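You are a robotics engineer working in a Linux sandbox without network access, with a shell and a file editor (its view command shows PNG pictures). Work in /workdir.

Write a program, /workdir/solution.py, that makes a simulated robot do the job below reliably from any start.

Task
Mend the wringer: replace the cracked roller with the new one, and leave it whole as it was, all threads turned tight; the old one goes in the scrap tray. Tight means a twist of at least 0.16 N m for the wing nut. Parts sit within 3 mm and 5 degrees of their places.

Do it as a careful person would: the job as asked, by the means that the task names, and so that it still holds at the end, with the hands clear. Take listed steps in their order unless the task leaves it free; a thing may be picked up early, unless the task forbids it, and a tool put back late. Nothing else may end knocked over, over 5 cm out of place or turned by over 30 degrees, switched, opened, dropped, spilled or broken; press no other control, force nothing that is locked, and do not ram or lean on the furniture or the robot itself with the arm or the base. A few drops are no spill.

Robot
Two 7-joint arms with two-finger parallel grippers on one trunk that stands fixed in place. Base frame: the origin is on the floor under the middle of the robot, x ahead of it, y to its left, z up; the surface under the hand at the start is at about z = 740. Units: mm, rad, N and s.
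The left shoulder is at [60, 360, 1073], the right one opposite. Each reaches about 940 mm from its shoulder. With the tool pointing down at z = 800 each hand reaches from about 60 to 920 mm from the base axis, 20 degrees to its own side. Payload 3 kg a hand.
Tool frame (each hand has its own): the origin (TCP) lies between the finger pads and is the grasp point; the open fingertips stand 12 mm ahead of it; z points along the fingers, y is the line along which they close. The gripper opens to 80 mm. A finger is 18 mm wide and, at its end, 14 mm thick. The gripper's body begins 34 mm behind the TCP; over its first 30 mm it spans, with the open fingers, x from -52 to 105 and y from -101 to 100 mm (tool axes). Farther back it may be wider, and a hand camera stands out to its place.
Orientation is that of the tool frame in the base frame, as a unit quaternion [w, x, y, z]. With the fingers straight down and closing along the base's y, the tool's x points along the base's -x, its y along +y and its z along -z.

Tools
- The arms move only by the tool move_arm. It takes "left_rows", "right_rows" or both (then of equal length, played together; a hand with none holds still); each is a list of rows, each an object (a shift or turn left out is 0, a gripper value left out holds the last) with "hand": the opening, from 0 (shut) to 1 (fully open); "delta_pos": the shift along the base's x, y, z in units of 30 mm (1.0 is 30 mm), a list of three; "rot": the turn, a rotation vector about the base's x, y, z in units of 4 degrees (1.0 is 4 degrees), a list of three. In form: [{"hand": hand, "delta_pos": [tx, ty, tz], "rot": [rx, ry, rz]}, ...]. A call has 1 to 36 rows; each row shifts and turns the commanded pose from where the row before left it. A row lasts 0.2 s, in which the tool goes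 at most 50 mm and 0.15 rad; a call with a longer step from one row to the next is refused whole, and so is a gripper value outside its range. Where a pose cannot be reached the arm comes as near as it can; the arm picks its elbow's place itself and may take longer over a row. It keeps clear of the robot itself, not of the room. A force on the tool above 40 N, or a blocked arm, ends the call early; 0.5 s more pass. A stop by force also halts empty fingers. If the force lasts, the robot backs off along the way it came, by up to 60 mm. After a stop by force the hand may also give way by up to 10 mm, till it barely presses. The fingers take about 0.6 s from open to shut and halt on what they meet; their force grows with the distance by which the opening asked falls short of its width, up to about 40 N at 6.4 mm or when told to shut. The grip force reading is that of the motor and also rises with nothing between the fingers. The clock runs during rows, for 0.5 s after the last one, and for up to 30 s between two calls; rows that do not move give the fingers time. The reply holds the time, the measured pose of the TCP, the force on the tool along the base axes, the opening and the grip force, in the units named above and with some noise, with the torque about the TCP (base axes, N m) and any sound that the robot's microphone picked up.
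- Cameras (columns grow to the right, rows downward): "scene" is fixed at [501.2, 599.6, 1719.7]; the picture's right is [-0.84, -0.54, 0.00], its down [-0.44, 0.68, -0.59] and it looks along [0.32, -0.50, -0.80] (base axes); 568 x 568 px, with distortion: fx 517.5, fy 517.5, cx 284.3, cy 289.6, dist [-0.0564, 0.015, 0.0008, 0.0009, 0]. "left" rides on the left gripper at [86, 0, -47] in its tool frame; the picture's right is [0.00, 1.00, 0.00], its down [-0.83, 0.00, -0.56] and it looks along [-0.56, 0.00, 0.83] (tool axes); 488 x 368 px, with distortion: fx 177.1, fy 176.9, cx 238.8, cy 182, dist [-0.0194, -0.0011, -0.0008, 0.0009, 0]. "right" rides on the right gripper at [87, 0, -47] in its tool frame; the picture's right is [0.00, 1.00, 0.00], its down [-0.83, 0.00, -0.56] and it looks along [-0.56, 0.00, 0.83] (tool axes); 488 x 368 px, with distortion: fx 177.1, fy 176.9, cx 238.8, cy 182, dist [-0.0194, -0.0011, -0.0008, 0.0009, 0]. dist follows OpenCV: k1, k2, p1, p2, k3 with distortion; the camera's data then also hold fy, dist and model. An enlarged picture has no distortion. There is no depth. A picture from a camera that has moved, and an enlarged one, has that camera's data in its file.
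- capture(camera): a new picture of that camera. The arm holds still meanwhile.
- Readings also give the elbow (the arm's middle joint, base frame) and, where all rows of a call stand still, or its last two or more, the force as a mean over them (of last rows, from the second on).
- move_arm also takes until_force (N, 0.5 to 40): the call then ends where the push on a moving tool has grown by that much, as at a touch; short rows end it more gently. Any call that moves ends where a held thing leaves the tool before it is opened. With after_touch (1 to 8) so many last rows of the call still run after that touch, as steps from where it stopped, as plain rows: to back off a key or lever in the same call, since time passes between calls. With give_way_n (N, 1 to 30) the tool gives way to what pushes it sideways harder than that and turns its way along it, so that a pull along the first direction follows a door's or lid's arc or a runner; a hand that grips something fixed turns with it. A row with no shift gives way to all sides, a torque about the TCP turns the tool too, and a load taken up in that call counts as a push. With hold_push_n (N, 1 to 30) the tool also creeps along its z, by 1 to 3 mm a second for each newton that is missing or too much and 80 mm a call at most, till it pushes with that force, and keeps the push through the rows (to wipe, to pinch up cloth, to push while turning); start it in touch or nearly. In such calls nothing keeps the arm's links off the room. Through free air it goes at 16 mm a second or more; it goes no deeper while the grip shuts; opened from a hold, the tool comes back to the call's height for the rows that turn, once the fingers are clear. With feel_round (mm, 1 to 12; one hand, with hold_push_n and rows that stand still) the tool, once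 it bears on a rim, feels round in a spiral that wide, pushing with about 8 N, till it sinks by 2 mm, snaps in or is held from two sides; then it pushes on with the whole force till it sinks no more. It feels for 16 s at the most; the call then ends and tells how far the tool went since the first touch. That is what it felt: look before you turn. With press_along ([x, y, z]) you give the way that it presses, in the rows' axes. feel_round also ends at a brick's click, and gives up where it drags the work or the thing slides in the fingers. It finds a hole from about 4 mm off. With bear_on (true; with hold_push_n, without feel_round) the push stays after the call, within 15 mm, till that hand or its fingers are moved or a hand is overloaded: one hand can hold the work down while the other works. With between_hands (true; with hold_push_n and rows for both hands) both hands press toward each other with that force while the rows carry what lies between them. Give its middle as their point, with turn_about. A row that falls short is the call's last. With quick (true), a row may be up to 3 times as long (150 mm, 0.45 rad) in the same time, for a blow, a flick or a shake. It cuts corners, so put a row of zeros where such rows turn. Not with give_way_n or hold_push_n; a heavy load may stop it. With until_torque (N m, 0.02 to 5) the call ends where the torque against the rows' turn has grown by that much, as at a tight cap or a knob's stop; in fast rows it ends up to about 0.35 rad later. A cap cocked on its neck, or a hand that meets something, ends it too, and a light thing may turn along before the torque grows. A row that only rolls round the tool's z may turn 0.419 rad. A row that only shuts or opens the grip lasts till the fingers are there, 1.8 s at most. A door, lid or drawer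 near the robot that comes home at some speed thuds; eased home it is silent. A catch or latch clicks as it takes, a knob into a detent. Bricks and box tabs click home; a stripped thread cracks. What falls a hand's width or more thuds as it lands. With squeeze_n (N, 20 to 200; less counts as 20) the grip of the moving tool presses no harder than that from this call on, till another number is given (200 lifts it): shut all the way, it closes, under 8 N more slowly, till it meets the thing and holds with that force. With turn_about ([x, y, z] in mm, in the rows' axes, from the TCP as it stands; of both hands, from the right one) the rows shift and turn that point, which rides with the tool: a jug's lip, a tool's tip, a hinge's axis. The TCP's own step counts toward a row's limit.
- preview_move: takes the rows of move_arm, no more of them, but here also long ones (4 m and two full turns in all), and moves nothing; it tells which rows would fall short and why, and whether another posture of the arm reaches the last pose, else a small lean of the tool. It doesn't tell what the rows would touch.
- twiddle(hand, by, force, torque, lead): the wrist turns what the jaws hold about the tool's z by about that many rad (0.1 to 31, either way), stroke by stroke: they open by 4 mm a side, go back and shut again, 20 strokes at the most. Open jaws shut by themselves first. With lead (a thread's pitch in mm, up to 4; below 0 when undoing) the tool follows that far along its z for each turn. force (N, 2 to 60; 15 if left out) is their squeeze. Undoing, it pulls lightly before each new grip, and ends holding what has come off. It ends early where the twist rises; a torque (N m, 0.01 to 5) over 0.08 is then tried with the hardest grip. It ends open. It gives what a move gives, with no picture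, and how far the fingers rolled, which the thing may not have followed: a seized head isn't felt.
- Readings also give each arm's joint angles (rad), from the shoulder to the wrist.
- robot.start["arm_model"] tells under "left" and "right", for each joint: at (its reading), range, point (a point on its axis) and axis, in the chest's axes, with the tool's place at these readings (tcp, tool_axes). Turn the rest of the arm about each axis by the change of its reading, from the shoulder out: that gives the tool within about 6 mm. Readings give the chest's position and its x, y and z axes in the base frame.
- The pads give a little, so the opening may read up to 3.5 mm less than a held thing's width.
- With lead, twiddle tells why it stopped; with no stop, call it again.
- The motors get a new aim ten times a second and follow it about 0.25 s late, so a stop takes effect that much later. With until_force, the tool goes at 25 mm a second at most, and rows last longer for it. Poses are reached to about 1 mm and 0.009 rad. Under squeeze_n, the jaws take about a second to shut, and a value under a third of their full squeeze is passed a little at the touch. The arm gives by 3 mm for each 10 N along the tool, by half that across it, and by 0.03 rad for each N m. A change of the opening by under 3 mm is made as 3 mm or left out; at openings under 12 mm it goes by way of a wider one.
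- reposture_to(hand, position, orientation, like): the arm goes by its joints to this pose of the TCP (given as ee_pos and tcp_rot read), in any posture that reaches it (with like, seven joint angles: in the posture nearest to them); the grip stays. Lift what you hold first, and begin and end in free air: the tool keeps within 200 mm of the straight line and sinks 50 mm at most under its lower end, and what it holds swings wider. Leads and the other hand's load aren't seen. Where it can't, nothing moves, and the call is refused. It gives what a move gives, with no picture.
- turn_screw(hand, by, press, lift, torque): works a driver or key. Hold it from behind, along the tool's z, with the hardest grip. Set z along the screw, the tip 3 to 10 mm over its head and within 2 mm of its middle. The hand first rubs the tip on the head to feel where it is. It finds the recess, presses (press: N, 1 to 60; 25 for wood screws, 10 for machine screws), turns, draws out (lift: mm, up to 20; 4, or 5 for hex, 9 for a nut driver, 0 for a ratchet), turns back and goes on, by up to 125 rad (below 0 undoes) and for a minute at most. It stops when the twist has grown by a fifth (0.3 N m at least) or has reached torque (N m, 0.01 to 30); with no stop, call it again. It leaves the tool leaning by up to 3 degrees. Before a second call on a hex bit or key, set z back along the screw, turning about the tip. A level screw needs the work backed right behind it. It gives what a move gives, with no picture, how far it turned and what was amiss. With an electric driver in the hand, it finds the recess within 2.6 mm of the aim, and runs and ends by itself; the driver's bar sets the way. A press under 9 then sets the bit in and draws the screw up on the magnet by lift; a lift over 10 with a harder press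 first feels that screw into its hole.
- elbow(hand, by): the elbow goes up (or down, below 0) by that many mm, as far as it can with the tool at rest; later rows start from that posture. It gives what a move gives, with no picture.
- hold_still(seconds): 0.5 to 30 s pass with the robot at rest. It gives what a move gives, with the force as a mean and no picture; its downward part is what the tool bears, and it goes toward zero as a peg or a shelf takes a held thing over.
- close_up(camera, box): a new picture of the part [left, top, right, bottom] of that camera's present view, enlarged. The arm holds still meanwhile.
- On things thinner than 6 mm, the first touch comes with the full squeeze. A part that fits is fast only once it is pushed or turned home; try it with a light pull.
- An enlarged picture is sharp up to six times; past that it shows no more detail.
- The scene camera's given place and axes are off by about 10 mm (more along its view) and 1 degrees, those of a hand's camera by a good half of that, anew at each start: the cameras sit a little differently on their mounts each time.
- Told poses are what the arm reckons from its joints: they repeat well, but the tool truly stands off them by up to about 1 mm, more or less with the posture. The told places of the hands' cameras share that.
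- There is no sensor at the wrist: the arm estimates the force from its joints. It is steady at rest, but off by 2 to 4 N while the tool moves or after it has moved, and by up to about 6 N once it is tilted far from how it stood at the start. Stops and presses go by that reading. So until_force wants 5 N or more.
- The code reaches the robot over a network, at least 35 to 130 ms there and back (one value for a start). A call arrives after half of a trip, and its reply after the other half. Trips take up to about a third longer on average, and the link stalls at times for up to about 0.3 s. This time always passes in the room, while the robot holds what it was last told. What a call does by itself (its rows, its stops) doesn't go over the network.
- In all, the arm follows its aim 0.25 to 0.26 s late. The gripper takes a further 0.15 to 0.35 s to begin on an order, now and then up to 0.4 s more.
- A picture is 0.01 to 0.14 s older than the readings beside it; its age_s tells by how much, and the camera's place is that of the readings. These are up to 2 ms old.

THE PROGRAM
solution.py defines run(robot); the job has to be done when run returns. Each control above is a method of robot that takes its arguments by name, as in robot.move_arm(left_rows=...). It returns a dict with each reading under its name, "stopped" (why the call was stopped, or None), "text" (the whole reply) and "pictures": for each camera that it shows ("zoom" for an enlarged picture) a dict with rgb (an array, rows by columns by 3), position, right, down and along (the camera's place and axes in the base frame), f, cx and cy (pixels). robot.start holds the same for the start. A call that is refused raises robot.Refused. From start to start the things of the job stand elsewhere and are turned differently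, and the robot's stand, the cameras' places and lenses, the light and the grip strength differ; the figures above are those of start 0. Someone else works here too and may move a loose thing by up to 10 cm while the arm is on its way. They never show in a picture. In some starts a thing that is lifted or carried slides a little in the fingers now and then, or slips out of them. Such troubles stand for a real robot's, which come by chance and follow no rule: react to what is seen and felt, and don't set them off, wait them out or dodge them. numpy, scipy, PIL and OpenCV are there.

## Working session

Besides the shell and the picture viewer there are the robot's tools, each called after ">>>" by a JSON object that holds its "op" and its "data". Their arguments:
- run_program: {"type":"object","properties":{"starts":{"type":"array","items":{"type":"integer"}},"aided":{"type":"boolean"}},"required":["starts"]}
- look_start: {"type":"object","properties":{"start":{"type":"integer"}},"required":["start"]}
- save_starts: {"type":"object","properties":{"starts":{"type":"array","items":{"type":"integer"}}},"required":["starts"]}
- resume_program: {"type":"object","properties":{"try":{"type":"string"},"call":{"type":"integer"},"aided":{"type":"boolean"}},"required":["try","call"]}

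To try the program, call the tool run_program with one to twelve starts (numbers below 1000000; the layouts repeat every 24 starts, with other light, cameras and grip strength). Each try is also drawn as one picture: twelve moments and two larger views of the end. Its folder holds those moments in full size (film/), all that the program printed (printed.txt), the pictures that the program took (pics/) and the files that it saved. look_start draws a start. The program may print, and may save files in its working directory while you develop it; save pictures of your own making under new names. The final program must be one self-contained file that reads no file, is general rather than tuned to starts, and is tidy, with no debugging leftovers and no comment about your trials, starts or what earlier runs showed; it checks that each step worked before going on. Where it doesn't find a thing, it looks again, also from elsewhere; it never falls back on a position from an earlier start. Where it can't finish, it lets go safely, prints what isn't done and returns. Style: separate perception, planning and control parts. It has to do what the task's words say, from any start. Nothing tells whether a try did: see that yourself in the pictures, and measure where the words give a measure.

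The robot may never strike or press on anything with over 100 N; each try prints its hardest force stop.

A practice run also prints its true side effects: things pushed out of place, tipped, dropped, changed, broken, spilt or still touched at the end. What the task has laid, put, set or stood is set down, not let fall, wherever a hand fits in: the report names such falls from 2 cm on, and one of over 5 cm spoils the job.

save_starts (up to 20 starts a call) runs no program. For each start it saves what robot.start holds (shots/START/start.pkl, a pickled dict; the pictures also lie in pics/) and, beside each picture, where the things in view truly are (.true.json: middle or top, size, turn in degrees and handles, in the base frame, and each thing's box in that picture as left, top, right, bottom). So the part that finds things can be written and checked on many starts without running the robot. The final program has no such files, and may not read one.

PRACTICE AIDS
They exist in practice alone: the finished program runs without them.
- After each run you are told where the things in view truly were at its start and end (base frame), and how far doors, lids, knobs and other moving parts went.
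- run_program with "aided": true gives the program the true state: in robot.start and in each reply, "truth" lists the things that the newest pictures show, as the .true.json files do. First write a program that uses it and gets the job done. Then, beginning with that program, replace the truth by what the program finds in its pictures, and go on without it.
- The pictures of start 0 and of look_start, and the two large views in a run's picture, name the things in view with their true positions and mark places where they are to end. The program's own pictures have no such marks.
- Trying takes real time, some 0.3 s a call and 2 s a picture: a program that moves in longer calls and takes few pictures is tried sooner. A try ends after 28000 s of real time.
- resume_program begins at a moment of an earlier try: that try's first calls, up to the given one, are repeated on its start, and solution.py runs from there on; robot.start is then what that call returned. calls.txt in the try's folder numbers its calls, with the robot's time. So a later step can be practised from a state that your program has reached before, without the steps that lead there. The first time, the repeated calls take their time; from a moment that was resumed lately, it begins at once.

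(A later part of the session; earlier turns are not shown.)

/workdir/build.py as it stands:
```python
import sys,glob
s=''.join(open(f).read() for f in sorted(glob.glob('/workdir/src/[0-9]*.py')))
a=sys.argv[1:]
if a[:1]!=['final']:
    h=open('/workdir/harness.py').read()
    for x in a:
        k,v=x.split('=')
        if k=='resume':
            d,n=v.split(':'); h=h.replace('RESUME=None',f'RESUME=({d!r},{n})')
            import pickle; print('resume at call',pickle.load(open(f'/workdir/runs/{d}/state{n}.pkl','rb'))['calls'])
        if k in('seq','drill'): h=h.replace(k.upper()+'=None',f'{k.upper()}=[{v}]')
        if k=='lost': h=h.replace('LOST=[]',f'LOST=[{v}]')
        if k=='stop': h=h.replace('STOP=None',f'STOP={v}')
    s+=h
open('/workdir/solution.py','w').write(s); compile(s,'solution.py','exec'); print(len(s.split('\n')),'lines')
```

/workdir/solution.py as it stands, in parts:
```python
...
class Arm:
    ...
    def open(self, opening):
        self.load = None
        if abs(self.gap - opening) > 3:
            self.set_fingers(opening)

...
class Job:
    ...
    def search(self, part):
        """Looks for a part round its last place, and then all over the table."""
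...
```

```bash
cd /workdir && sed -n 300,570p src/4_planning.py
```

```text
        goal = self.world.destinations(part)[0]
        return self.reach.side * goal[1, 3] > 0 if part.kind is NUT else self.reach.span(goal) < 870

    def arm_cost(self, tool):
        """The cost of a pose for the arm: its strain, and how near its forearm comes to the wringer."""
        cost = self.reach.strain(tool)
        if cost < np.inf and (self.reach.shoulder + self.reach.wrist(tool))[2] < self.world.table_height + 330:
            forearm = self.reach.forearm(tool)
            room = min(forearm.gap_to(thing) for thing in (self.world.frame, self.world.bar) if thing.pose is not None)
            cost += rising(-room, -28, 0, 25)
        return cost

    def visit_cost(self, tool, opening, lift, obstacles):
        """The cost of bringing the open hand to a pose along its axis, and of lifting it from there."""
        poses = [tool, backed(tool, 25), backed(tool, LOOK_BACK), raised(tool, lift / 2), raised(tool, lift)]
        shape = hand_shape(opening)
        if shape.bottom(tool) < self.world.table_height - 0.5:
            return np.inf
        cost = self.arm_cost(tool)
        if cost < np.inf:
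            cost = max(cost, *(self.reach.strain(pose) for pose in poses))
        for pose in poses:
            if cost < np.inf:
                hand = Thing(shape, pose)
                room = min(hand.gap_to(thing) for thing in obstacles)
                cost += rising(-room, -8, 0.5, 10) * (1 if pose is tool else 0.2)
        return cost

    def arrival(self, part, grip):
        """The best pose in which a gripped part can be brought to where it is to go, with its cost."""
        kind, world = part.kind, self.world
        if kind is NUT and not self.serves(part):
            return np.inf, None
        options = [(cost + 5 * rank + (30 if flip and kind in (BAR, YOKE) else 0), pose @ turn(Z, flip))
                   for rank, goal in enumerate(world.destinations(part))
                   for cost, pose in rolled(kind, goal) for flip in (0, 180)]
        obstacles = world.things(part, world.tray, *([world.bar] if kind is NUT else []))
        return cheapest(options, lambda pose: self.visit_cost(pose @ inverse(grip), kind.width + 10,
                                                              kind.entry + 20, obstacles))

    @functools.cache
    def onward_holds(self, part, roll):
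        """The best holds, with their costs, for this arm to bring on a part that rests at this roll."""
        if roll or part.kind not in (YOKE, BAR):
            return [(0, hold) for hold in best_holds(part.kind, roll)]
        holds = [(hold.cost + self.arrival(part, inverse(hold.pose))[0], hold)
                 for hold in grips_of(part.kind) if hold.delivers]
        return sorted((pair for pair in holds if pair[0] < np.inf), key=lambda pair: pair[0])[:8]

    def regrip_cost(self, part, place, roll, obstacles):
        """The cost of taking a part well where it rests at this roll, for an arm that can bring it on."""
        pose = place @ part.shape.resting(roll)
        options = [(cost, (planner, hold)) for planner in self.team if planner.serves(part)
                   for cost, hold in planner.onward_holds(part, roll)]

        def extra_cost(option):
            planner, hold = option
            return planner.visit_cost(pose @ hold.pose, hold.opening, 50, obstacles)

        return cheapest(options, extra_cost)[0] - min((cost for cost, _ in options), default=0)

    def clear_slides(self, part):
        """The shifts along the table that take a part to where its middle can be gripped, with their costs.

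        A bar that stands on edge is dragged straight across, which tips it flat.
        """
        world, obstacles = self.world, self.world.things(part)
        start = shift(*part.pose[:2, 3], max(part.bottom(), world.table_height)) @ turn(Z, heading(part.pose))
        leeways = [min(part.gap_to(thing) - 1, 3) for thing in obstacles]
        roll, brink = landing(part.kind, part.pose)[0], 75 if part.kind.round else 40
        shifts, slides = itertools.product(range(-160, 161, 20), range(-100, 101, 20)), []
        if part.kind is BAR and roll:
            roll, shifts = 0, [(0, side * aside) for side in BOTH for aside in (40, 60, 80, 100)]
        for along, aside in shifts:
            way = start[:3, :3] @ (along, aside, 0)
            cost = 0.2 * np.linalg.norm(way) + rising(-world.table.margin(place_of(start) + way), -120, -brink, 20)
            passes = [Thing(part.shape, shift(*share * way) @ part.pose) for share in np.linspace(0, 1, 6)[1:]]
            if cost < np.inf and all(each.gap_to(thing) > leeway for each in passes
                                     for thing, leeway in zip(obstacles, leeways)):
                slides.append((cost + self.regrip_cost(part, shift(*way) @ start, roll, obstacles), way))
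        return [(cost, way) for cost, way in slides if cost < np.inf]

    def slide(self, part, tool, opening, slides):
        """The best of those shifts for a hand that grips the part at `tool`, with its cost."""
        obstacles = self.world.things(part)
        return cheapest(slides, lambda way: sum(self.visit_cost(shift(*share * way) @ tool, opening, 0, obstacles)
                                                for share in (1 / 3, 2 / 3, 1)) / 3)

    def grasp(self, part, to_deliver, avoid=()):
        """The cost of the best grasp and of what follows it, its hold, and the part's pose as the hold means it.

        With `to_deliver`, a hold that takes the part straight to where it is to go is preferred.
        Tool poses like those in `avoid` are shunned.
        """
        kind, holds, obstacles = part.kind, holds_on(part.kind, part.pose), self.world.things(part)
        options = [(hold.cost + cost + REGRASP_COST * (not hold.lifts), (hold, pose))
                   for cost, pose in rolled(kind, part.pose)
                   for hold in holds if tool_tilt(pose @ hold.pose) < STEEPEST]
        slides = functools.cache(self.clear_slides)

        @functools.cache
        def carrying_cost(hold):
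            grip = inverse(hold.pose)
            cost = levelled(kind, grip, hold.opening)[0]
            if not to_deliver:
                return cost
            return min(cost + REGRASP_COST, self.arrival(part, grip)[0] if hold.delivers else np.inf)

        def extra_cost(option):
            hold, pose = option
            tool = pose @ hold.pose
            cost = self.visit_cost(tool, hold.opening, kind.entry + 20, obstacles)
            if cost < np.inf:
                cost += crowding(kind, hold) + 40 * sum(likeness(tool, other) for other in avoid)
            if cost == np.inf:
                return cost
            return cost + (carrying_cost(hold) if hold.lifts else self.slide(part, tool, hold.opening, slides(part))[0])

        cost, option = cheapest(options, extra_cost)
        hold, pose = option or (None, None)
        if hold and hold.lifts and (not to_deliver or carrying_cost(hold) >= REGRASP_COST):
            cost += min(0.5 * self.parking(part, inverse(hold.pose), hold.opening)[0], 1000)
        return cost, hold, pose

    def parking(self, part, grip, opening, avoid=()):
        """A pose on the bare table that is easy to take again, with its cost.

        It keeps off the table's edges, off other things, and off those in `avoid` by the margin given with each.
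        """
        world, kind = self.world, part.kind
        attitude, goal = levelled(kind, grip, opening)[1], world.destinations(part)[0]
        if attitude is None:
            return np.inf, None
        taken = [(thing, 25 if thing in (world.new_roller, world.tray) else 0) for thing in world.things(part)]
        maps = world.table.to_edge, world.table.room([*taken, *avoid]), world.table.room([(world.frame, 0)])
        spots = np.array([(x, y, world.table_height) for x in range(400, 900, 12)
                          for y in np.arange(world.table.sides[0] + 130, world.table.sides[1] - 130, 12)])
        spots = spots[np.linalg.norm((spots - self.reach.shoulder)[:, :2], axis=1) < 900]
        carry = sum(np.linalg.norm((spots - place_of(pose))[:, :2], axis=1) for pose in (part.pose, goal))
        half = kind.shape.starts[:, 0].max()
        options = []
        for angle in heading(goal) + np.arange(0, 360, 15):
            spine = transform(turn(Z, angle), np.outer(np.linspace(-half, half, 11), X))
            columns, rows = world.table.cells(spots[:, None] + spine).T
            edge, room, lane = (distances[rows, columns].min(0) - kind.width / 2 for distances in maps)
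            costs = (1.5 * np.maximum(85 - edge, 0) + np.maximum(50 - room, 0)
                     + (0 if kind is NUT else 0.8) * np.maximum(130 - lane, 0)
                     + 0.07 * carry + 0.04 * abs(wrap(angle - heading(goal))))
            fit = (edge > (50 if kind.round else 25)) & (room > 14)
            options += [(cost, (place, angle)) for cost, place in zip(costs[fit], spots[fit])]
        obstacles = [*world.things(part), Thing(ROLLER_SHAPE, world.destinations(world.old_roller)[0])]
        wanted = [Thing(ROLLER_SHAPE, pose) for pose in world.kept_free if not kind.round]
        roll = landing(kind, attitude)[0]

        def extra_cost(option):
            place = shift(*option[0]) @ turn(Z, option[1])
            tool = place @ attitude @ inverse(grip)
            cost = self.reach.strain(raised(tool, LOOK_BACK)) + self.reach.strain(backed(tool, LOOK_BACK))
            if cost < np.inf:
                room = min(Thing(hand_shape(opening), tool).gap_to(thing) for thing in obstacles)
                cost += rising(-room, -26, -8, 20) + self.arm_cost(tool)
            if cost < np.inf:
                cost += min(self.regrip_cost(part, place, roll, obstacles), 2 * REGRASP_COST)
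                cost += 40 * any(Thing(part.shape, place @ attitude).gap_to(roller) < 25 for roller in wanted)
            return cost

        cost, option = cheapest(options, extra_cost)
        return cost, None if option is None else shift(*option[0]) @ turn(Z, option[1]) @ attitude

    def regrasp_places(self):
        """A place, if there is one, where the new roller could be laid down to be gripped anew."""
        roller = self.world.new_roller
        hold = best_holds(roller.kind, 0)[0]
        place = self.parking(roller, inverse(hold.pose), hold.opening)[1]
        return [] if place is None else [place]

    def viewpoint(self, camera, target, wish, movers, obstacles, avoid=()):
        """The tool pose whose camera looks at a point most nearly as wished: (azimuth, dip, distance).

        A hand with a load looks past it, to one side.
        """
        options, asides = [], (0,) if len(movers) == 1 else (160, -160)
        for *change, aside in itertools.product((0, 15, -15, 30, -30, 60, -60), (0, 10, -10, -20),
                                                (0, 40, 90, 160, 260), asides):
            azimuth, dip, distance = np.add(wish, change)
            rotation = turn(Z, azimuth) @ turn(Y, dip - CAMERA_DIP) @ DOWN @ make_pose((0, 0, 0), camera[:3, :3])
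            options.append((np.abs(change) @ (1, 1.5, 0.3),
                            shift(*target) @ rotation @ shift(aside, 0, -distance) @ inverse(camera)))
        sides = self.world.table.sides if self.world.table else (-np.inf, np.inf)

        def extra_cost(tool):
            if tool_tilt(tool) > 42 or not sides[0] + 120 < tool[1, 3] < sides[1] - 120:
                return np.inf
            cost = self.arm_cost(tool)
            if cost == np.inf or any(separation(tool, other) < 50 for other in avoid):
                return np.inf
            return cost if self.room(tool, movers, obstacles) > 2 * CLEARANCE else np.inf

        return cheapest(options, extra_cost)[1]

    def room(self, tool, movers, obstacles):
        """How far `movers`, pairs of a shape and its pose in the tool, keep off the table and the obstacles."""
        things = [Thing(shape, tool @ held) for shape, held in movers]
        return min(*(thing.bottom() - self.world.table_height for thing in things),
                   *(thing.gap_to(obstacle) for thing in things for obstacle in obstacles))

    def route(self, start, target, movers, obstacles):
        """The stops of the lowest clear way to a target at one height; None if there is none."""
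        def lifted(pose, height):
            return raised(pose, max(height - pose[2, 3], 0))

        for detour, height in itertools.product(((), (self.reach.home,)), range(760, 1180, 20)):
            if height >= min(start[2, 3], target[2, 3]) - 20:
                stops = [self.reach.eased(lifted(start, height)), *detour, lifted(target, height)]
                if all(self.reach.stretch(pose) < Reach.LONGEST + 4 and self.room(pose, movers, obstacles) > CLEARANCE
                       for pose in [stops[0], *self.reach.path(stops, 20, 10)]):
                    return [*stops, target]
        return None

    def skim(self, corners, movers, load):
        """Stops along a track, each as low as the load, which is the last of the movers, can be carried there."""
        track, obstacles = [corners[0], *self.reach.path(corners, 24, 8)], self.world.things(load)
        heights = np.array([pose[2, 3] for pose in track])
        for index, pose in enumerate(track[1:-1], 1):
            lowest = raised(pose, self.world.table_height + CARRY_HEIGHT - load.shape.bottom(pose @ movers[-1][1]))
            extra = STUD_TOP + 40 - CARRY_HEIGHT
            while extra > 0 and (spare := self.room(raised(lowest, extra), movers, obstacles) - CLEARANCE) > 6:
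                extra = max(extra - spare, 0)
            heights[index] = lowest[2, 3] + extra
        apart = np.abs(np.subtract.outer(*2 * [np.arange(len(track))]))
        heights = (heights - 45 * np.maximum(apart - 1, 0)).max(1)
        return [raised(pose, height - pose[2, 3]) for pose, height in zip(track, heights)] + [corners[-1]]

    def hazard(self, stops, load, grip):
        """The harm that a fall might do along a way: more from a height, near an edge and onto other things."""
        world, total = self.world, 0.0
        loose = [part for part in world.parts if part is not load and world.is_aside(part)]
        for tool in self.reach.path(stops, 25, 9):
            height = load.shape.bottom(tool @ grip) - world.table_height
            fallen = Thing(load.shape, raised(tool @ grip, 8 - height))
            gap = min(fallen.gap_to(world.frame), fallen.gap_to(world.crank))
            by_wringer = (10 if load.kind.round else 4) if gap < 5 else 2 * (gap < 55)
            on_parts = sum(1 if part.kind is NUT else 4 for part in loose if fallen.gap_to(part) < 8)
            far = max(self.reach.span(fallen.pose) - 780, 0) / 20
            near_edge = max(100 - world.table.margin(place_of(fallen.pose)), 0) / 80
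            total += (height + 20) * (1 + by_wringer + on_parts + far + near_edge)
        return total

    def carrying_route(self, start, target, movers, obstacles, load):
        """The stops of a way that keeps a load low and over the bare table; None if there is none."""
        order = 1 if start[2, 3] > target[2, 3] else -1
        high, low = [start, target][::order]
        along, across, _ = self.world.frame.pose[:3, :3].T
        abreast = along * (along @ (place_of(low) - place_of(high)))
        tracks = [[high, low]] + [[high, *(shift(*aside * across + share * abreast) @ high for share in shares), low]
                                  for aside in (90, 135, -90, -135) for shares in ((0,), (0, 0.5), (0, 0.85))]
        ways = [self.skim(track[::order], movers, load) for track in tracks
                if all(self.reach.strain(corner) < np.inf for corner in track[1:-1])]

        def blocked(stops):
            free = all(self.arm_cost(tool) < np.inf and self.room(tool, movers, obstacles) > CLEARANCE - 2
                       for tool in stops[1:-2])
            return 0 if free else np.inf

        return cheapest([(self.hazard([start, *stops], load, movers[-1][1]), stops) for stops in ways], blocked)[1]
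```

```bash
cd /workdir && sed -n 1,370p src/6_job.py
```

```text
# ======================================================================================
# The job
# ======================================================================================

ATTEMPTS = 10
TIGHT_TORQUE = 0.5
NUT_OPENING = 54
NUDGES = (0, 0), (1.1, 0), (-1.1, 0), (2.2, 0), (-2.2, 0), (0, 1), (0, -1)     # along the wringer and across it

# How far a pose may be off: in mm along a part, across it and upward, and in degrees about these
SPOTTED = (7, 7, 2), (1, 2, 5)
SIGHTED = (4, 4, 4), (4, 3, 3)
KNOWN = (3, 3, 0.5), (0.4, 0.4, 2)
KNOWN_BUT_LEVEL = (3, 3, 2), (1, 1.5, 2)
SEATED = (1, 1, 0.3), (0.3, 0.2, 0.4)


class Job:
    def __init__(self, tools):
        self.robot, self.world = Robot(tools), World()
        team = []
        team += [Planner(arm.reach, self.world, team) for arm in self.robot.arms]
        self.planners = dict(zip(self.robot.arms, team))
        self.studs = {}
        self.misses = self.nudges = None

    def steps(self):
        world = self.world
        return [("find the wringer", self.survey, None),
                *((f"take off the {part.name}", self.take_off, part) for part in world.built_in[:4]),
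                ("put the cracked roller in the scrap tray", self.scrap, world.old_roller),
                *((f"fit the {part.name}", self.fit, part) for part in (world.new_roller, world.yoke, world.bar)),
                *((f"screw on the {nut.name}", self.screw_on, nut) for nut in world.nuts),
                *((f"tighten the {nut.name}", self.tighten, nut) for nut in (*world.nuts, world.nuts[0])),
                ("check the work", self.check, None)]

    def run(self):
        steps = self.steps()
        for index, (name, step, part) in enumerate(steps):
            try:
                self.persist(name, step, part)
            except Failure as failure:
                self.let_go()
                print(f"Stopped: {failure}. Not done: {'; '.join(name for name, *_ in steps[index:])}.")
                return
        print("The wringer is mended.")

    def persist(self, name, step, part):
        """Tries a step till it works. After every third setback, what a hand holds is gripped anew."""
        self.misses, self.nudges = [], itertools.cycle(NUDGES)
        for setbacks in range(ATTEMPTS):
            try:
                for arm in self.robot.arms:
                    if arm.load and setbacks % 3 == 0:
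                        self.give_up_grip(arm)
                return step(part) if part else step()
            except Setback as setback:
                print(f"Setback ({name}): {setback}.")
                for arm in self.robot.arms:
                    self.back_off(arm)
        raise Failure(f"could not {name}")

    def back_off(self, arm):
        for _ in range(2):
            try:
                if not arm.load and arm.gap < 50:
                    arm.open(NUT_OPENING)
                if arm.pose[2, 3] < self.world.table_height + 230:
                    arm.move(arm.reach.eased(raised(arm.aim, 30) if arm.load else backed(arm.aim, 45)), step=15)
                return
            except Setback as setback:
                print(f"Setback (backing off): {setback}.")

    def let_go(self):
        """Sets down what the hands hold and withdraws them, with a second try for each."""
        for arm in 2 * sorted(self.robot.arms, key=lambda arm: arm.load is not None):
            try:
                if arm.load:
                    self.park(arm)
                self.send_home(arm)
            except (Setback, Failure) as trouble:
                print(f"The {arm.name} hand could not withdraw: {trouble}.")

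    # Moving about

    def nearest_arm(self, place):
        return min(self.robot.arms, key=lambda arm: np.linalg.norm(place - arm.reach.shoulder))

    def surroundings(self, arm):
        """What moves with a hand, and what it has to keep clear of."""
        movers = [(arm.hand().shape, IDENTITY)] + ([(arm.load.shape, arm.grip)] if arm.load else [])
        return movers, [*self.world.things(arm.load), self.robot.other(arm).hand()]

    def way_to(self, arm, target):
        planner, trip = self.planners[arm], (arm.aim, target, *self.surroundings(arm))
        return (arm.load and planner.carrying_route(*trip, arm.load)) or planner.route(*trip)

    def travel(self, arm, target):
        stops = self.way_to(arm, target)
        if stops is None:
            raise Setback(f"no clear way for the {arm.name} hand")
        arm.move(*stops, step=25 if arm.load else 42)

    def send_home(self, arm):
        if separation(arm.pose, arm.reach.home) > 10:
            self.travel(arm, arm.reach.home)

    def scout(self, place):
        """The arm that is to look at a place; the other makes way unless it holds something."""
        arm = self.nearest_arm(place)
        if not self.robot.other(arm).load:
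            self.send_home(self.robot.other(arm))
        return arm

    def view_from(self, arm, target, wish, points=None):
        """Brings the camera to look at a point; None if it cannot get there."""
        barred = []
        for _ in range(6):
            tool = self.planners[arm].viewpoint(arm.camera, target, wish, *self.surroundings(arm), barred)
            if tool is None:
                break
            stops = self.way_to(arm, tool)
            if stops and arm.can_follow(stops):
                arm.move(*stops, step=25 if arm.load else 42)
                return arm.look(points)
            barred.append(tool)
        return None

    # Finding things

    def survey(self):
        world, wringer = self.world, Thing(self.world.whole_wringer(), None)
        wide = self.first_look(wringer)
        world.set_wringer(wringer.pose)
        found = []
        for arm in self.robot.arms:
            self.calibrate_camera(arm, wringer)
            found.append(wringer.pose)
            self.send_home(arm)
            wide.append(arm.look())
        world.set_wringer(blend(*found, 0.5))
        world.table = TableTop(wide, world.frame)
        for part in (world.new_roller, world.tray, world.rack):
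            fits = [self.fit_spotted(view, part, place_of(view.pose) + 150 * X, 380) for view in wide]
            pose, quality = max(fits, key=lambda fit: fit[1])
            if quality > (GOOD_SUPPORT + 0.1 if part is world.rack else SURE_SUPPORT):
                part.pose = pose
        for part in (world.new_roller, world.tray):
            if part.pose is None:
                self.search(part)
        world.square_rack()
        world.kept_free = self.planners[self.nearest_arm(place_of(world.new_roller.pose))].regrasp_places()

    def first_look(self, wringer):
        """Looks from high up till the wringer is found; gives the pictures."""
        views = []
        for x, y, tilt in ((610, 280, 8), (560, 200, 0), (640, 380, 12)):
            for arm in self.robot.arms:
                arm.move(shift(x, arm.reach.side * y, 1130) @ turn(Y, tilt) @ DOWN)
                views.append(arm.look())
            guesses = spot_wringer(views) + spot_wringer([*views, self.robot.scene()])
            fits = [best_fit([view], wringer.shape, guesses, freedom((12, 15, 8), (0.5, 0.5, 2.5)))
                    for view in views[-2:]]
            pose, quality = max(fits, key=lambda fit: fit[1])
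            if quality > GOOD_SUPPORT + 0.05:
                wringer.pose = shift(*pose[:2, 3], TABLE_HEIGHT) @ turn(Z, heading(pose))
                return views
        raise Failure("the wringer is nowhere in sight")

    def calibrate_camera(self, arm, wringer):
        side, views = arm.reach.side, []
        self.send_home(self.robot.other(arm))
        for azimuth, dip, along in ((50, 56, 115), (0, 34, -20), (-20, 62, 115), (-90, 38, 115),
                                    (-130, 66, 20), (-175, 56, 115)):
            target = transform(wringer.pose, (side * along, 0, 130))
            near = wringer.points()[np.linalg.norm(wringer.points() - target, axis=1) < 170]
            views.append(self.view_from(arm, target, (side * azimuth, dip, 220), near))
        if calibrate([view for view in views if view], wringer, arm.lens.mount) < 0.7:
            raise Setback(f"the {arm.name} camera does not agree with itself")

    def at_hand(self, place):
        """Whether a place is on the part of the table that the work is done on."""
        return (self.world.table.margin(place_of(place)) > -80
                and min(arm.reach.span(place) for arm in self.robot.arms) < 970)

    def fit_spotted(self, view, part, centre, radius):
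        scenery = self.world.things(part)
        places = spot(view, part.kind, centre, radius, self.world.table_height, scenery)
        guesses = [place @ part.shape.resting(0) for place in places if self.at_hand(place)]
        return best_fit([view], part.outline, guesses, freedom(*SPOTTED), scenery)

    def match(self, views, part, guesses, doubt):
        """The best fit of a part from some guesses, and its support."""
        leeway = level_freedom(guesses[0], *doubt)
        if part.kind is NUT:
            leeway[5] = 10
        return best_fit(views, part.outline, guesses, leeway, self.world.things(part), by_ends=part.kind.grip_span > 0)

    def refit(self, views, part, guesses, doubt):
        """Takes a part's pose from views, if its outline is there; tells whether it was."""
        pose, quality = self.match(views, part, guesses, doubt)
        if quality > GOOD_SUPPORT:
            part.pose, part.lost = self.world.on_table(pose) if part.kind is TRAY else pose, False
        return quality > GOOD_SUPPORT

    def confirm(self, arm, part):
        """Looks whether a part is still about where it was, and refines its pose."""
        guesses, doubt = [part.pose], KNOWN
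        if self.world.is_seated(part):
            doubt = SEATED
        elif part.kind.round:
            guesses, doubt = [part.pose, raised(part.pose, RACK.patch[2])], KNOWN_BUT_LEVEL
        part.lost = not self.refit([arm.look(part.points())], part, guesses, doubt)
        return not part.lost

    def search(self, part):
        """Looks for a part round its last place, and then all over the table."""
        world = self.world
        places = [place_of(world.frame.pose) + (-40, y, 0) for y in (330, -330, 0)]
        if part.pose is not None:
            places = 2 * [np.r_[part.pose[:2, 3], world.table_height]] + places
        for place, azimuth in zip(2 * places, itertools.cycle((0, -80))):
            arm = self.scout(place)
            view = self.view_from(arm, place, (arm.reach.side * azimuth, 64, 330))
            fits = self.sightings(arm, view, part, place) if view else []
            if any(self.verify(arm, part, *fit) for fit in fits[:2]):
                return
        raise Failure(f"the {part.name} is nowhere in sight")

    def sightings(self, arm, view, part, place):
        """The poses that a part may have in a view, each with an enlarged picture, the likeliest first."""
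        world, kind = self.world, part.kind
        headings = range(0, 360, 30) if kind is NUT else (0, 180)
        places = [where for floor in world.floors(part)
                  for where in spot(view, kind, place, 260, floor, world.things(part), count=4)
                  if self.at_hand(where) and (floor == world.table_height or world.bar.distance(place_of(where)) < 8)]
        candidates = [[[where @ turn(Z, angle) @ kind.shape.resting(roll) for angle in headings if roll or angle < 180]
                       for roll in kind.rests] for where in places]
        if part.seat is not None and part.pose is not None and separation(world.seat_of(part), part.pose) < 200:
            candidates.append([[pose] for pose in world.perches(part)])
        fits = []
        for attitudes in candidates:
            close = arm.look(Thing(part.shape, attitudes[-1][0]).points())
            pose, quality = max((self.match([close], part, guesses, SPOTTED) for guesses in attitudes),
                                key=lambda fit: fit[1])
            fits.append((quality, pose, close))
        return [(pose, close) for quality, pose, close in sorted(fits, key=lambda fit: -fit[0])
                if quality > GOOD_SUPPORT and world.can_rest(part, pose, 20)]

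    def verify(self, arm, part, pose, first):
        """Looks at a sighting from another side too; tells whether the part is there."""
        world = self.world
        azimuth = tool_yaw(arm.pose) + arm.reach.side * (70 if arm.reach.twist(arm.pose) < 0 else -70)
        second = self.view_from(arm, place_of(pose), (azimuth, 58, 160 + part.shape.radius),
                                Thing(part.shape, pose).points())
        pose, quality = self.match([first, second] if second else [first], part, [pose], SIGHTED)
        if quality < (GOOD_SUPPORT if part.kind is NUT else SURE_SUPPORT) or not world.can_rest(part, pose, 9):
            return False
        part.pose, part.lost = pose, False
        if world.is_seated(part) and part.kind is not NUT:
            part.pose = world.seat_of(part)
        elif -6 < part.bottom() - world.table_height < 2:
            part.pose = world.settled(part)
        return True

    def revisit(self, *parts):
        """Looks from above whether parts still lie where they did, and searches for those that do not."""
        place = place_of(parts[0].pose)
        view = self.view_from(self.scout(place), place, (0, 64, 260), parts[0].points())
        for part in parts:
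            if not (view and self.refit([view], part, [part.pose], KNOWN)):
                self.search(part)

    # Picking and placing

    def holder(self, part):
        return next((arm for arm in self.robot.arms if arm.load is part), None)

    def tidy_up(self):
        """Sets down what the hands hold, and finds what is lost."""
        for arm in self.robot.arms:
            if arm.load:
                self.park(arm)
        for part in self.world.parts:
            if part.lost:
                self.search(part)

    def make_room(self, part):
        """Moves a neighbour away from a part that no hand can get at."""
        for other in self.world.neighbours(part):
            if any(planner.grasp(other, False)[0] < np.inf for planner in self.planners.values()):
                return self.park(self.pick(other, to_deliver=False), [(part, 105)])
        part.lost = True
        raise Setback(f"no hand can take the {part.name} as it lies")

    def approach(self, part, to_deliver):
        """Brings the better hand over a part, and looks; gives the arm and its hold."""
        for _ in range(4):
            self.tidy_up()
            plans = {arm: self.planners[arm].grasp(part, to_deliver, self.misses) for arm in self.robot.arms}
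            arm = min(plans, key=lambda arm: plans[arm][0] + 0.05 * abs(part.pose[1, 3] - arm.reach.shoulder[1]))
            cost, hold, pose = plans[arm]
            if cost == np.inf:
                self.make_room(part)
                continue
            self.send_home(self.robot.other(arm))
            arm.open(hold.opening)
            self.travel(arm, backed(pose @ hold.pose, LOOK_BACK))
            part.pose = pose
            if self.confirm(arm, part) and separation(part.pose, pose) < 6:
                if hold.low:
                    part.pose = shift(*part.pose[:2, 3] - pose[:2, 3]) @ pose
                return arm, hold
        raise Setback(f"the {part.name} does not stay where it is seen")

    def close_on(self, arm, part, tool, width, low=False):
        """Brings the open hand round a part, and grips it. Fingers that go low feel for the face beneath."""
        play = arm.hand().shape.bottom(tool) - (part.bottom() if low else self.world.table_height)
        try:
            arm.move(backed(tool, 32), step=15)
            if arm.feel(raised(tool, -play - 3.5) if play < 2 else tool) or play < 2:
                height = arm.pose[2, 3] - tool[2, 3]
                if height > 3 + 0.5 * len(self.misses):
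                    raise Setback(f"the fingers met something beside the {part.name}")
                arm.move(raised(tool, height + (-0.3 if low else 0.8)))
            if not arm.close(width, gently=low):
                raise Setback(f"the fingers missed the {part.name}")
        except Setback:
            part.lost = True
            self.misses.append(tool)
            raise

    @staticmethod
    def bear_on(arm, part, tool):
        """Presses the shut fingers on the top of a part."""
        arm.move(backed(tool, 20), step=15)
        if not arm.feel(raised(tool, -14)):
            part.lost = True
            raise Setback(f"the fingers missed the {part.name}")
        arm.play([raised(arm.aim, -2.5)])

    def slide_clear(self, arm, part, hold):
        """Slides a part along the table, to where it can be gripped well."""
        planner, tool = self.planners[arm], part.pose @ hold.pose
        way = planner.slide(part, tool, hold.opening, planner.clear_slides(part))[1]
        if way is None:
            return
        if hold.width:
            self.close_on(arm, part, tool, hold.width)
            arm.play([raised(arm.aim, 1)])
        else:
            self.bear_on(arm, part, tool)
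        start, part.lost = place_of(arm.pose), True
        arm.feel(shift(*way) @ arm.aim, 12 if hold.width else 22)
        part.pose = shift(*(place_of(arm.pose) - start)[:2]) @ part.pose
        self.release(arm)
        self.confirm(arm, part)

    def pick(self, part, to_deliver):
        """Takes a part and lifts it clear; gives the arm that holds it."""
        for _ in range(4):
            arm, hold = self.approach(part, to_deliver)
            if hold.lifts:
                break
            self.slide_clear(arm, part, hold)
        else:
            raise Setback(f"the {part.name} does not come clear")
        self.close_on(arm, part, part.pose @ hold.pose, hold.width, hold.low)
```

```bash
cd /workdir && sed -n 370,730p src/6_job.py
```

```text
        self.close_on(arm, part, part.pose @ hold.pose, hold.width, hold.low)
        arm.take(part, hold)
        arm.grip[1, 3] = inverse(hold.pose)[1, 3]
        height = 25 if self.world.is_aside(part) else part.kind.entry + 18
        if arm.feel(raised(arm.aim, height), 25):
            arm.open(hold.opening)
            part.lost = True
            raise Setback(f"the {part.name} is stuck")
        self.inspect_grip(arm)
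        return arm

    def inspect_grip(self, arm):
        """Measures how the load lies in the fingers; tells whether it could be made out."""
        part = arm.load
        view = arm.look(part.points(), at_load=True)
        tool = view.told @ inverse(arm.told_camera)
        part.pose = tool @ arm.grip
        if part.kind is NUT:
            guesses = [part.pose @ turn(Z, angle) for angle in (0, 25, -25)]
            leeway = freedom((1.5, 1, 2), (2, 4, 10))
        else:
            guesses = [tool @ turn(Y, angle) @ arm.grip for angle in (0, 6, -6, 14, -14)]
            leeway = freedom((0.1, 0.5, 2), (0.5, 3, 0.5))
        pose, quality = best_fit([view], part.outline, guesses, leeway, self.world.things(part))
        if quality < GOOD_SUPPORT:
            return False
        if part.kind is not NUT:
            pose = pose @ shift((inverse(pose) @ tool)[0, 3] - inverse(arm.grip)[0, 3])
        change = to_twist(inverse(part.pose) @ pose)
        if part.kind is NUT or abs(change[2]) > 2 or abs(change[4]) > 2:
            part.pose, arm.grip = pose, inverse(tool) @ pose
        return True

    def hover(self, arm, goal, height):
        """Carries the load to a height above a goal; tells whether it is seen to lie well in the fingers."""
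        self.travel(arm, raised(goal, height) @ inverse(arm.grip))
        seen = self.inspect_grip(arm)
        if not arm.reach.can_leave(goal @ inverse(arm.grip)):
            raise Setback(f"the {arm.load.name} has turned too far in the fingers")
        arm.move(raised(goal, height) @ inverse(arm.grip), step=15)
        return seen

    def lower(self, arm, goal, force=7.0):
        """Lowers the load till it bears on something; gives its height above the goal."""
        if not arm.feel(raised(goal, -10) @ inverse(arm.grip), force):
            return -np.inf
        return arm.load.pose[2, 3] - goal[2, 3]

    @staticmethod
    def release(arm):
        """Lets go and withdraws. A part that was turned over is left slowly and sideways, lest it tip back."""
        turned_over = arm.load and arm.hold.overturns
        arm.open(round(arm.gap + 12))
        if turned_over:
            across, _, along = arm.aim[:3, :3].T
            arm.move(shift(*-15 * unit(along + 0.8 * across[2] * across)) @ arm.aim, step=3)
        arm.move(backed(arm.aim, 25), backed(arm.aim, LOOK_BACK), step=20)

    def put_back(self, arm):
        part = arm.load
        self.hover(arm, arm.source, part.kind.entry + 18)
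        self.lower(arm, arm.source)
        self.release(arm)
        self.confirm(arm, part)

    def park(self, arm, avoid=()):
        """Sets the load down on the table, upright if the hand allows it."""
        part, planner, opening = arm.load, self.planners[arm], round(arm.gap + 12)
        goal = planner.parking(part, arm.grip, opening, avoid)[1]
        if goal is None:
            self.put_back(arm)
            raise Setback(f"no room on the table for the {part.name}")
        for spare_tries in (3, 2, 1, 0):
            self.hover(arm, goal, 30)
            if self.lower(arm, goal) < 8 or not spare_tries:
                break
            avoid = [*avoid, (Thing(part.shape, goal), 15)]
            elsewhere = planner.parking(part, arm.grip, opening, avoid)[1]
            if elsewhere is None:
                break
            goal = elsewhere
            arm.rise(30)
        if arm.hold.low:
            arm.rise(0.8)
        self.release(arm)
        place = shift(*part.pose[:2, 3], self.world.table_height) @ turn(Z, heading(goal))
        part.pose = place @ part.shape.resting(landing(part.kind, goal)[0])
        if (slant(goal) > 5 and not part.kind.round) or not self.confirm(arm, part):
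            part.lost = True
            self.search(part)

    def fetch(self, part):
        """Gets a part into a hand that can take it where it is to go; gives that arm and the goal."""
        tried = []
        for _ in range(8):
            arm = self.holder(part) or self.pick(part, to_deliver=True)
            goal = self.planners[arm].arrival(part, arm.grip)[1] if arm.hold.delivers else None
            if goal is not None:
                return arm, goal
            self.park(arm, tried)
            tried.append((Thing(part.shape, part.pose), 0))
        raise Failure(f"no grip on the {part.name} will do")

    def give_up_grip(self, arm):
        """Sets the load down, so that it is looked for and gripped anew."""
        part = arm.load
        self.park(arm)
        part.lost = True

    # The steps

    def take_off(self, part):
        if part.lost:
            self.search(part)
        if self.holder(part):
            self.park(self.holder(part))
        elif part.kind is NUT and self.world.on_stud(part):
            self.park(self.unscrew(part))
        elif not self.world.is_aside(part):
            self.park(self.pick(part, to_deliver=False))

    def bring_over_tray(self, roller):
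        """Holds the cracked roller over the tray; gives the arm, and the goal in the tray's frame."""
        arm, goal = self.fetch(roller)
        self.send_home(self.robot.other(arm))
        self.hover(arm, goal, 36)
        return arm, inverse(self.world.tray.pose) @ goal

    def scrap(self, roller):
        world, tray = self.world, self.world.tray
        if roller.lost:
            self.search(roller)
        if tray.lost or not self.holder(roller):
            self.revisit(tray)
        if world.in_tray(roller) and not self.holder(roller):
            return
        arm, goal = self.bring_over_tray(roller)
        if not self.confirm(arm, tray):
            self.revisit(tray)
            arm, goal = self.bring_over_tray(roller)
        arm.move(raised(tray.pose @ goal, 32) @ inverse(arm.grip), step=15)
        if self.lower(arm, tray.pose @ goal) > 14:
            tray.lost = True
            raise Setback("the cracked roller came down on the tray's rim")
        self.release(arm)
        for part in (roller, tray):
            if not self.confirm(arm, part):
                self.search(part)
        if not world.in_tray(roller):
            raise Setback("the cracked roller is not in the tray")

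    def sight(self, watcher, part, wishes, leeway):
        """Measures from one end of the wringer how a part stands to it; tells whether both were seen."""
        frame, side, views = self.world.frame, watcher.reach.side, []
        target = transform(frame.pose, (side * 112, 0, 160))
        near = transform(frame.pose, [(side * x, y, z) for x in (30, 160) for y in (-40, 40) for z in (80, 215)])
        for azimuth, dip in wishes:
            view = self.view_from(watcher, target, (heading(frame.pose) - 90 + side * azimuth, dip, 210), near)
            if view:
                view.mount = Mount(view.mount.pose)
                views.append(view)
        if not views:
            return False
        others = self.world.things(part, frame)
        align(views, [frame], {view.mount: freedom(1.5, 0.2) for view in views}, 2, [part, *others])
        fits = [best_fit(views, part.outline, [part.pose @ shift(along)], leeway, [frame, *others], by_ends=True)
                for along in (0, 3, -3)]
        pose, quality = max(fits, key=lambda fit: fit[1] - 0.01 * separation(fit[0], part.pose))
        if min(quality, support(views, [frame], [part, *others])) < GOOD_SUPPORT:
            return False
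        part.pose = pose
        return True

    def fit(self, part):
        if part.lost:
            self.search(part)
        if not self.holder(part) and self.world.is_seated(part):
            return
        arm, goal = self.fetch(part)
        watcher, wishes = self.robot.other(arm), ((-85, 40), (-25, 36))
        self.hover(arm, goal, part.kind.entry + 18)
        if not self.sight(watcher, part, wishes, freedom((3, 0.8, 1.5), (0.3, 1, 0.25))):
            self.send_home(watcher)
            self.give_up_grip(arm)
            raise Setback(f"the {part.name} cannot be made out over the wringer")
        arm.grip = inverse(arm.pose) @ part.pose
        self.insert(arm, goal)
        part.lost = not self.sight(watcher, part, wishes[::-1], freedom(2, (0.5, 1, 0.5)))
        if part.lost or not self.world.is_seated(part):
            raise Setback(f"the {part.name} does not sit in its place")

    def work_in(self, arm, goal):
        """Lowers the load, and wiggles it as long as that takes it deeper; gives its height above the goal."""
        height, before = self.lower(arm, goal), arm.load.kind.entry + 4
        for _ in range(3):
            if 2.5 < height < before - 2:
                arm.wiggle()
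                height, before = self.lower(arm, goal), height
        return height

    def insert(self, arm, goal):
        """Lowers the load into its seat; where it catches on a rim, tries again a little to the side."""
        part, entry, grip = arm.load, arm.load.kind.entry, arm.grip
        for x, y in itertools.islice(self.nudges, len(NUDGES)):
            aim = shift(*self.world.frame.pose[:3, :3] @ (x, y, 0)) @ goal
            arm.move(raised(aim, entry + 4) @ inverse(grip), step=15)
            height = self.work_in(arm, aim)
            if height < 2.5:
                return self.release(arm)
            arm.rise(entry + 6 - height)
            if height < entry - 4 and not (self.inspect_grip(arm) and np.allclose(arm.grip, grip)):
                raise Setback(f"the {part.name} caught by one end and turned in the fingers")
        raise Setback(f"the {part.name} does not go in")

    # Wing nuts

    def nut_arm(self, nut):
        return next(arm for arm in self.robot.arms if self.planners[arm].serves(nut))

    def nut_height(self, nut):
        return nut.pose[2, 3] - self.world.seat_of(nut)[2, 3]

    def nut_grasp(self, nut, twist):
        """The upright tool pose with this twist on a nut's stud, its fingertips just over the bar."""
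        place = shift(*nut.pose[:2, 3], self.world.seat_of(nut)[2, 3] + 3.5)
        return self.nut_arm(nut).reach.twisted(place @ DOWN, twist)

    def take_hold(self, nut, way):
        """Measures a nut on its stud from two sides and grips it for turning one way (1 undoes).

        Gives the angle of the first stroke.
        """
        arm = self.nut_arm(nut)
        sense = way * arm.reach.side
        self.send_home(self.robot.other(arm))
        arm.open(NUT_OPENING)
        self.travel(arm, raised(self.nut_grasp(nut, 90 * sense), 55))
        views = [arm.look(nut.points())]
        arm.roll(-180 * way)
        views.append(arm.look(nut.points()))
        guesses = [nut.pose @ turn(Z, angle) for angle in range(0, 180, 30)]
        if not self.refit(views, nut, guesses, ((1, 1, 2), (0.3, 0.3, 10))):
            nut.lost = True
            raise Setback(f"the {nut.name} is not seen on its stud")
        self.studs.setdefault(nut, place_of(nut.pose))
        stroke = 50 + (way * (tool_yaw(self.nut_grasp(nut, 90 * sense)) - heading(nut.pose)) - 50) % 180
        self.close_on(arm, nut, self.nut_grasp(nut, (90 - stroke) * sense), NUT.width)
        return stroke

    def stroke(self, nut, angle, step=23.0, **until):
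        """Turns the gripped nut along its thread; tells whether the torque in `until` ended that."""
        arm = self.nut_arm(nut)
        start = arm.reach.twist(arm.pose)
        stopped = arm.roll(angle, THREAD_PITCH, step, **until)
        turned = arm.reach.side * (arm.reach.twist(arm.pose) - start)
        nut.pose = nut.pose @ turn(Z, turned) @ shift(z=THREAD_PITCH * turned / 360)
        return stopped

    def regrip(self, nut, way):
        """Opens, goes back half a turn and grips again."""
        arm = self.nut_arm(nut)
        arm.open(NUT_OPENING)
        arm.roll(-180 * way)
        arm.play([self.nut_grasp(nut, -90 * way * arm.reach.side)])
        if not arm.close(NUT.width):
            nut.lost = True
            raise Setback(f"the fingers missed the {nut.name}")

    def lifts_off(self, nut):
        """Tugs at a gripped nut that may be past the end of its thread; if it comes, the hand carries it."""
        arm = self.nut_arm(nut)
        hold = Hold(0, inverse(nut.pose) @ arm.pose, NUT.width, delivers=True)
        if self.nut_height(nut) < NUT.entry - 1.5 or arm.is_anchored():
            return False
        nut.pose = arm.pose @ inverse(hold.pose)
        arm.take(nut, hold)
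        arm.rise(25)
        self.inspect_grip(arm)
        return True

    def unscrew(self, nut):
        """Undoes a nut till it comes off; gives the arm that holds it."""
        angle = self.take_hold(nut, 1)
        if not self.lifts_off(nut):
            self.stroke(nut, angle)
            while not self.lifts_off(nut):
                if self.nut_height(nut) > NUT.entry + 3:
                    raise Setback(f"the {nut.name} does not come off")
                self.regrip(nut, 1)
                self.stroke(nut, 180)
        return self.nut_arm(nut)

    def start_thread(self, nut):
        """Sets a nut on the tip of its stud and turns it till the thread has caught."""
        arm, _ = self.fetch(nut)
        stud = shift(*self.studs[nut][:2], self.world.seat_of(nut)[2, 3])
        goal = stud @ turn(Z, heading(arm.reach.twisted(stud @ DOWN, 135 * arm.reach.side) @ arm.grip))
        if not self.hover(arm, goal, NUT.entry + 18):
            self.give_up_grip(arm)
            raise Setback(f"the {nut.name} does not lie well in the fingers")
        arm.move(raised(goal, NUT.entry + 5) @ inverse(arm.grip), step=10)
        touched = arm.feel(raised(goal, NUT.entry - 7) @ inverse(arm.grip), 6, step=0.8)
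        if not touched or self.nut_height(nut) > NUT.entry + 2.5:
            raise Setback(f"the {nut.name} is not on the tip of its stud")
        touch = raised(goal, self.nut_height(nut) - 0.6)
        arm.play([touch @ turn(Z, angle) @ shift(z=THREAD_PITCH * angle / 360) @ inverse(arm.grip)
                  for angle in np.linspace(0, -270, 35)])
        if not arm.is_anchored():
            raise Setback(f"the thread of the {nut.name} did not catch")
        nut.pose = shift(*stud[:2, 3], nut.pose[2, 3]) @ turn(Z, heading(nut.pose))
        arm.open(NUT_OPENING)
        arm.rise(40)

    def screw_on(self, nut):
        """Runs a nut down its stud, almost to the bar."""
        if nut.lost:
            self.search(nut)
        if self.holder(nut) or not self.world.on_stud(nut):
            self.start_thread(nut)
        arm, angle = self.nut_arm(nut), self.take_hold(nut, -1)
        while not self.stroke(nut, -angle, until_torque=TIGHT_TORQUE) and self.nut_height(nut) > 2.6:
            self.regrip(nut, -1)
            angle = 180
        anchored = arm.is_anchored()
        arm.open(NUT_OPENING)
        arm.rise(40)
        if not anchored:
            nut.lost = True
            raise Setback(f"the {nut.name} is not on its thread")

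    def tighten(self, nut):
        """Turns a nut till it resists, and then on by small steps till the twist is there at rest."""
        arm, angle = self.nut_arm(nut), self.take_hold(nut, -1)
        slack = arm.twist_felt()
        while not self.stroke(nut, -angle, 5, until_torque=TIGHT_TORQUE) and self.nut_height(nut) > -3:
            self.regrip(nut, -1)
            angle = 180
        for _ in range(20):
            twist = arm.twist_felt() - slack
            if twist > TIGHT_TORQUE:
                break
            self.stroke(nut, -2)
        arm.open(NUT_OPENING)
        arm.rise(55)
        if self.nut_height(nut) > 1.8 or twist <= TIGHT_TORQUE:
            raise Setback(f"the {nut.name} is not tight yet")

    def check(self):
        """Takes a last look at the tray and withdraws."""
        roller = self.world.old_roller
        if not (roller.lost or self.holder(roller)):
            self.revisit(self.world.tray, roller)
        if roller.lost or self.holder(roller) or not self.world.in_tray(roller):
            self.scrap(roller)
        for arm in self.robot.arms:
            self.send_home(arm)


def run(robot):
    Job(robot).run()
```

```bash
cd /workdir && cp -r src old/src_v12 && python3 build.py final && python3 - <<'E'
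import ast,re,collections
s=open('solution.py').read()
for i,l in enumerate(s.split('\n'),1):
    if len(l)>120: print('long',i,len(l))
    if l!=l.rstrip(): print('trail',i)
t=ast.parse(s)
words=collections.Counter(re.findall(r'[A-Za-z_]\w*',s))
names=set()
for n in ast.walk(t):
    if isinstance(n,(ast.FunctionDef,ast.ClassDef)): names.add(n.name)
    if isinstance(n,ast.Name) and isinstance(n.ctx,ast.Store): names.add(n.id)
    if isinstance(n,ast.Attribute) and isinstance(n.ctx,ast.Store): names.add(n.attr)
    if isinstance(n,ast.alias): names.add((n.asname or n.name))
print('used once',[n for n in names if words[n]<2])
# unused locals / args
for f in ast.walk(t):
    if isinstance(f,ast.FunctionDef):
        st={n.id for n in ast.walk(f) if isinstance(n,ast.Name) and isinstance(n.ctx,ast.Store)}|{a.arg for a in f.args.args}
        ld={n.id for n in ast.walk(f) if isinstance(n,ast.Name) and isinstance(n.ctx,ast.Load)}
        u=st-ld-{'_'}
        if u: print(f.name,u)
print([l for l in s.split('\n') if re.search(r'open\(|pickle|truth|start \d|trial|debug|earlier',l) and 'arm.open' not in l])
E
```

```text
2218 lines
used once []
lower {'self'}
['    def open(self, opening):']
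```

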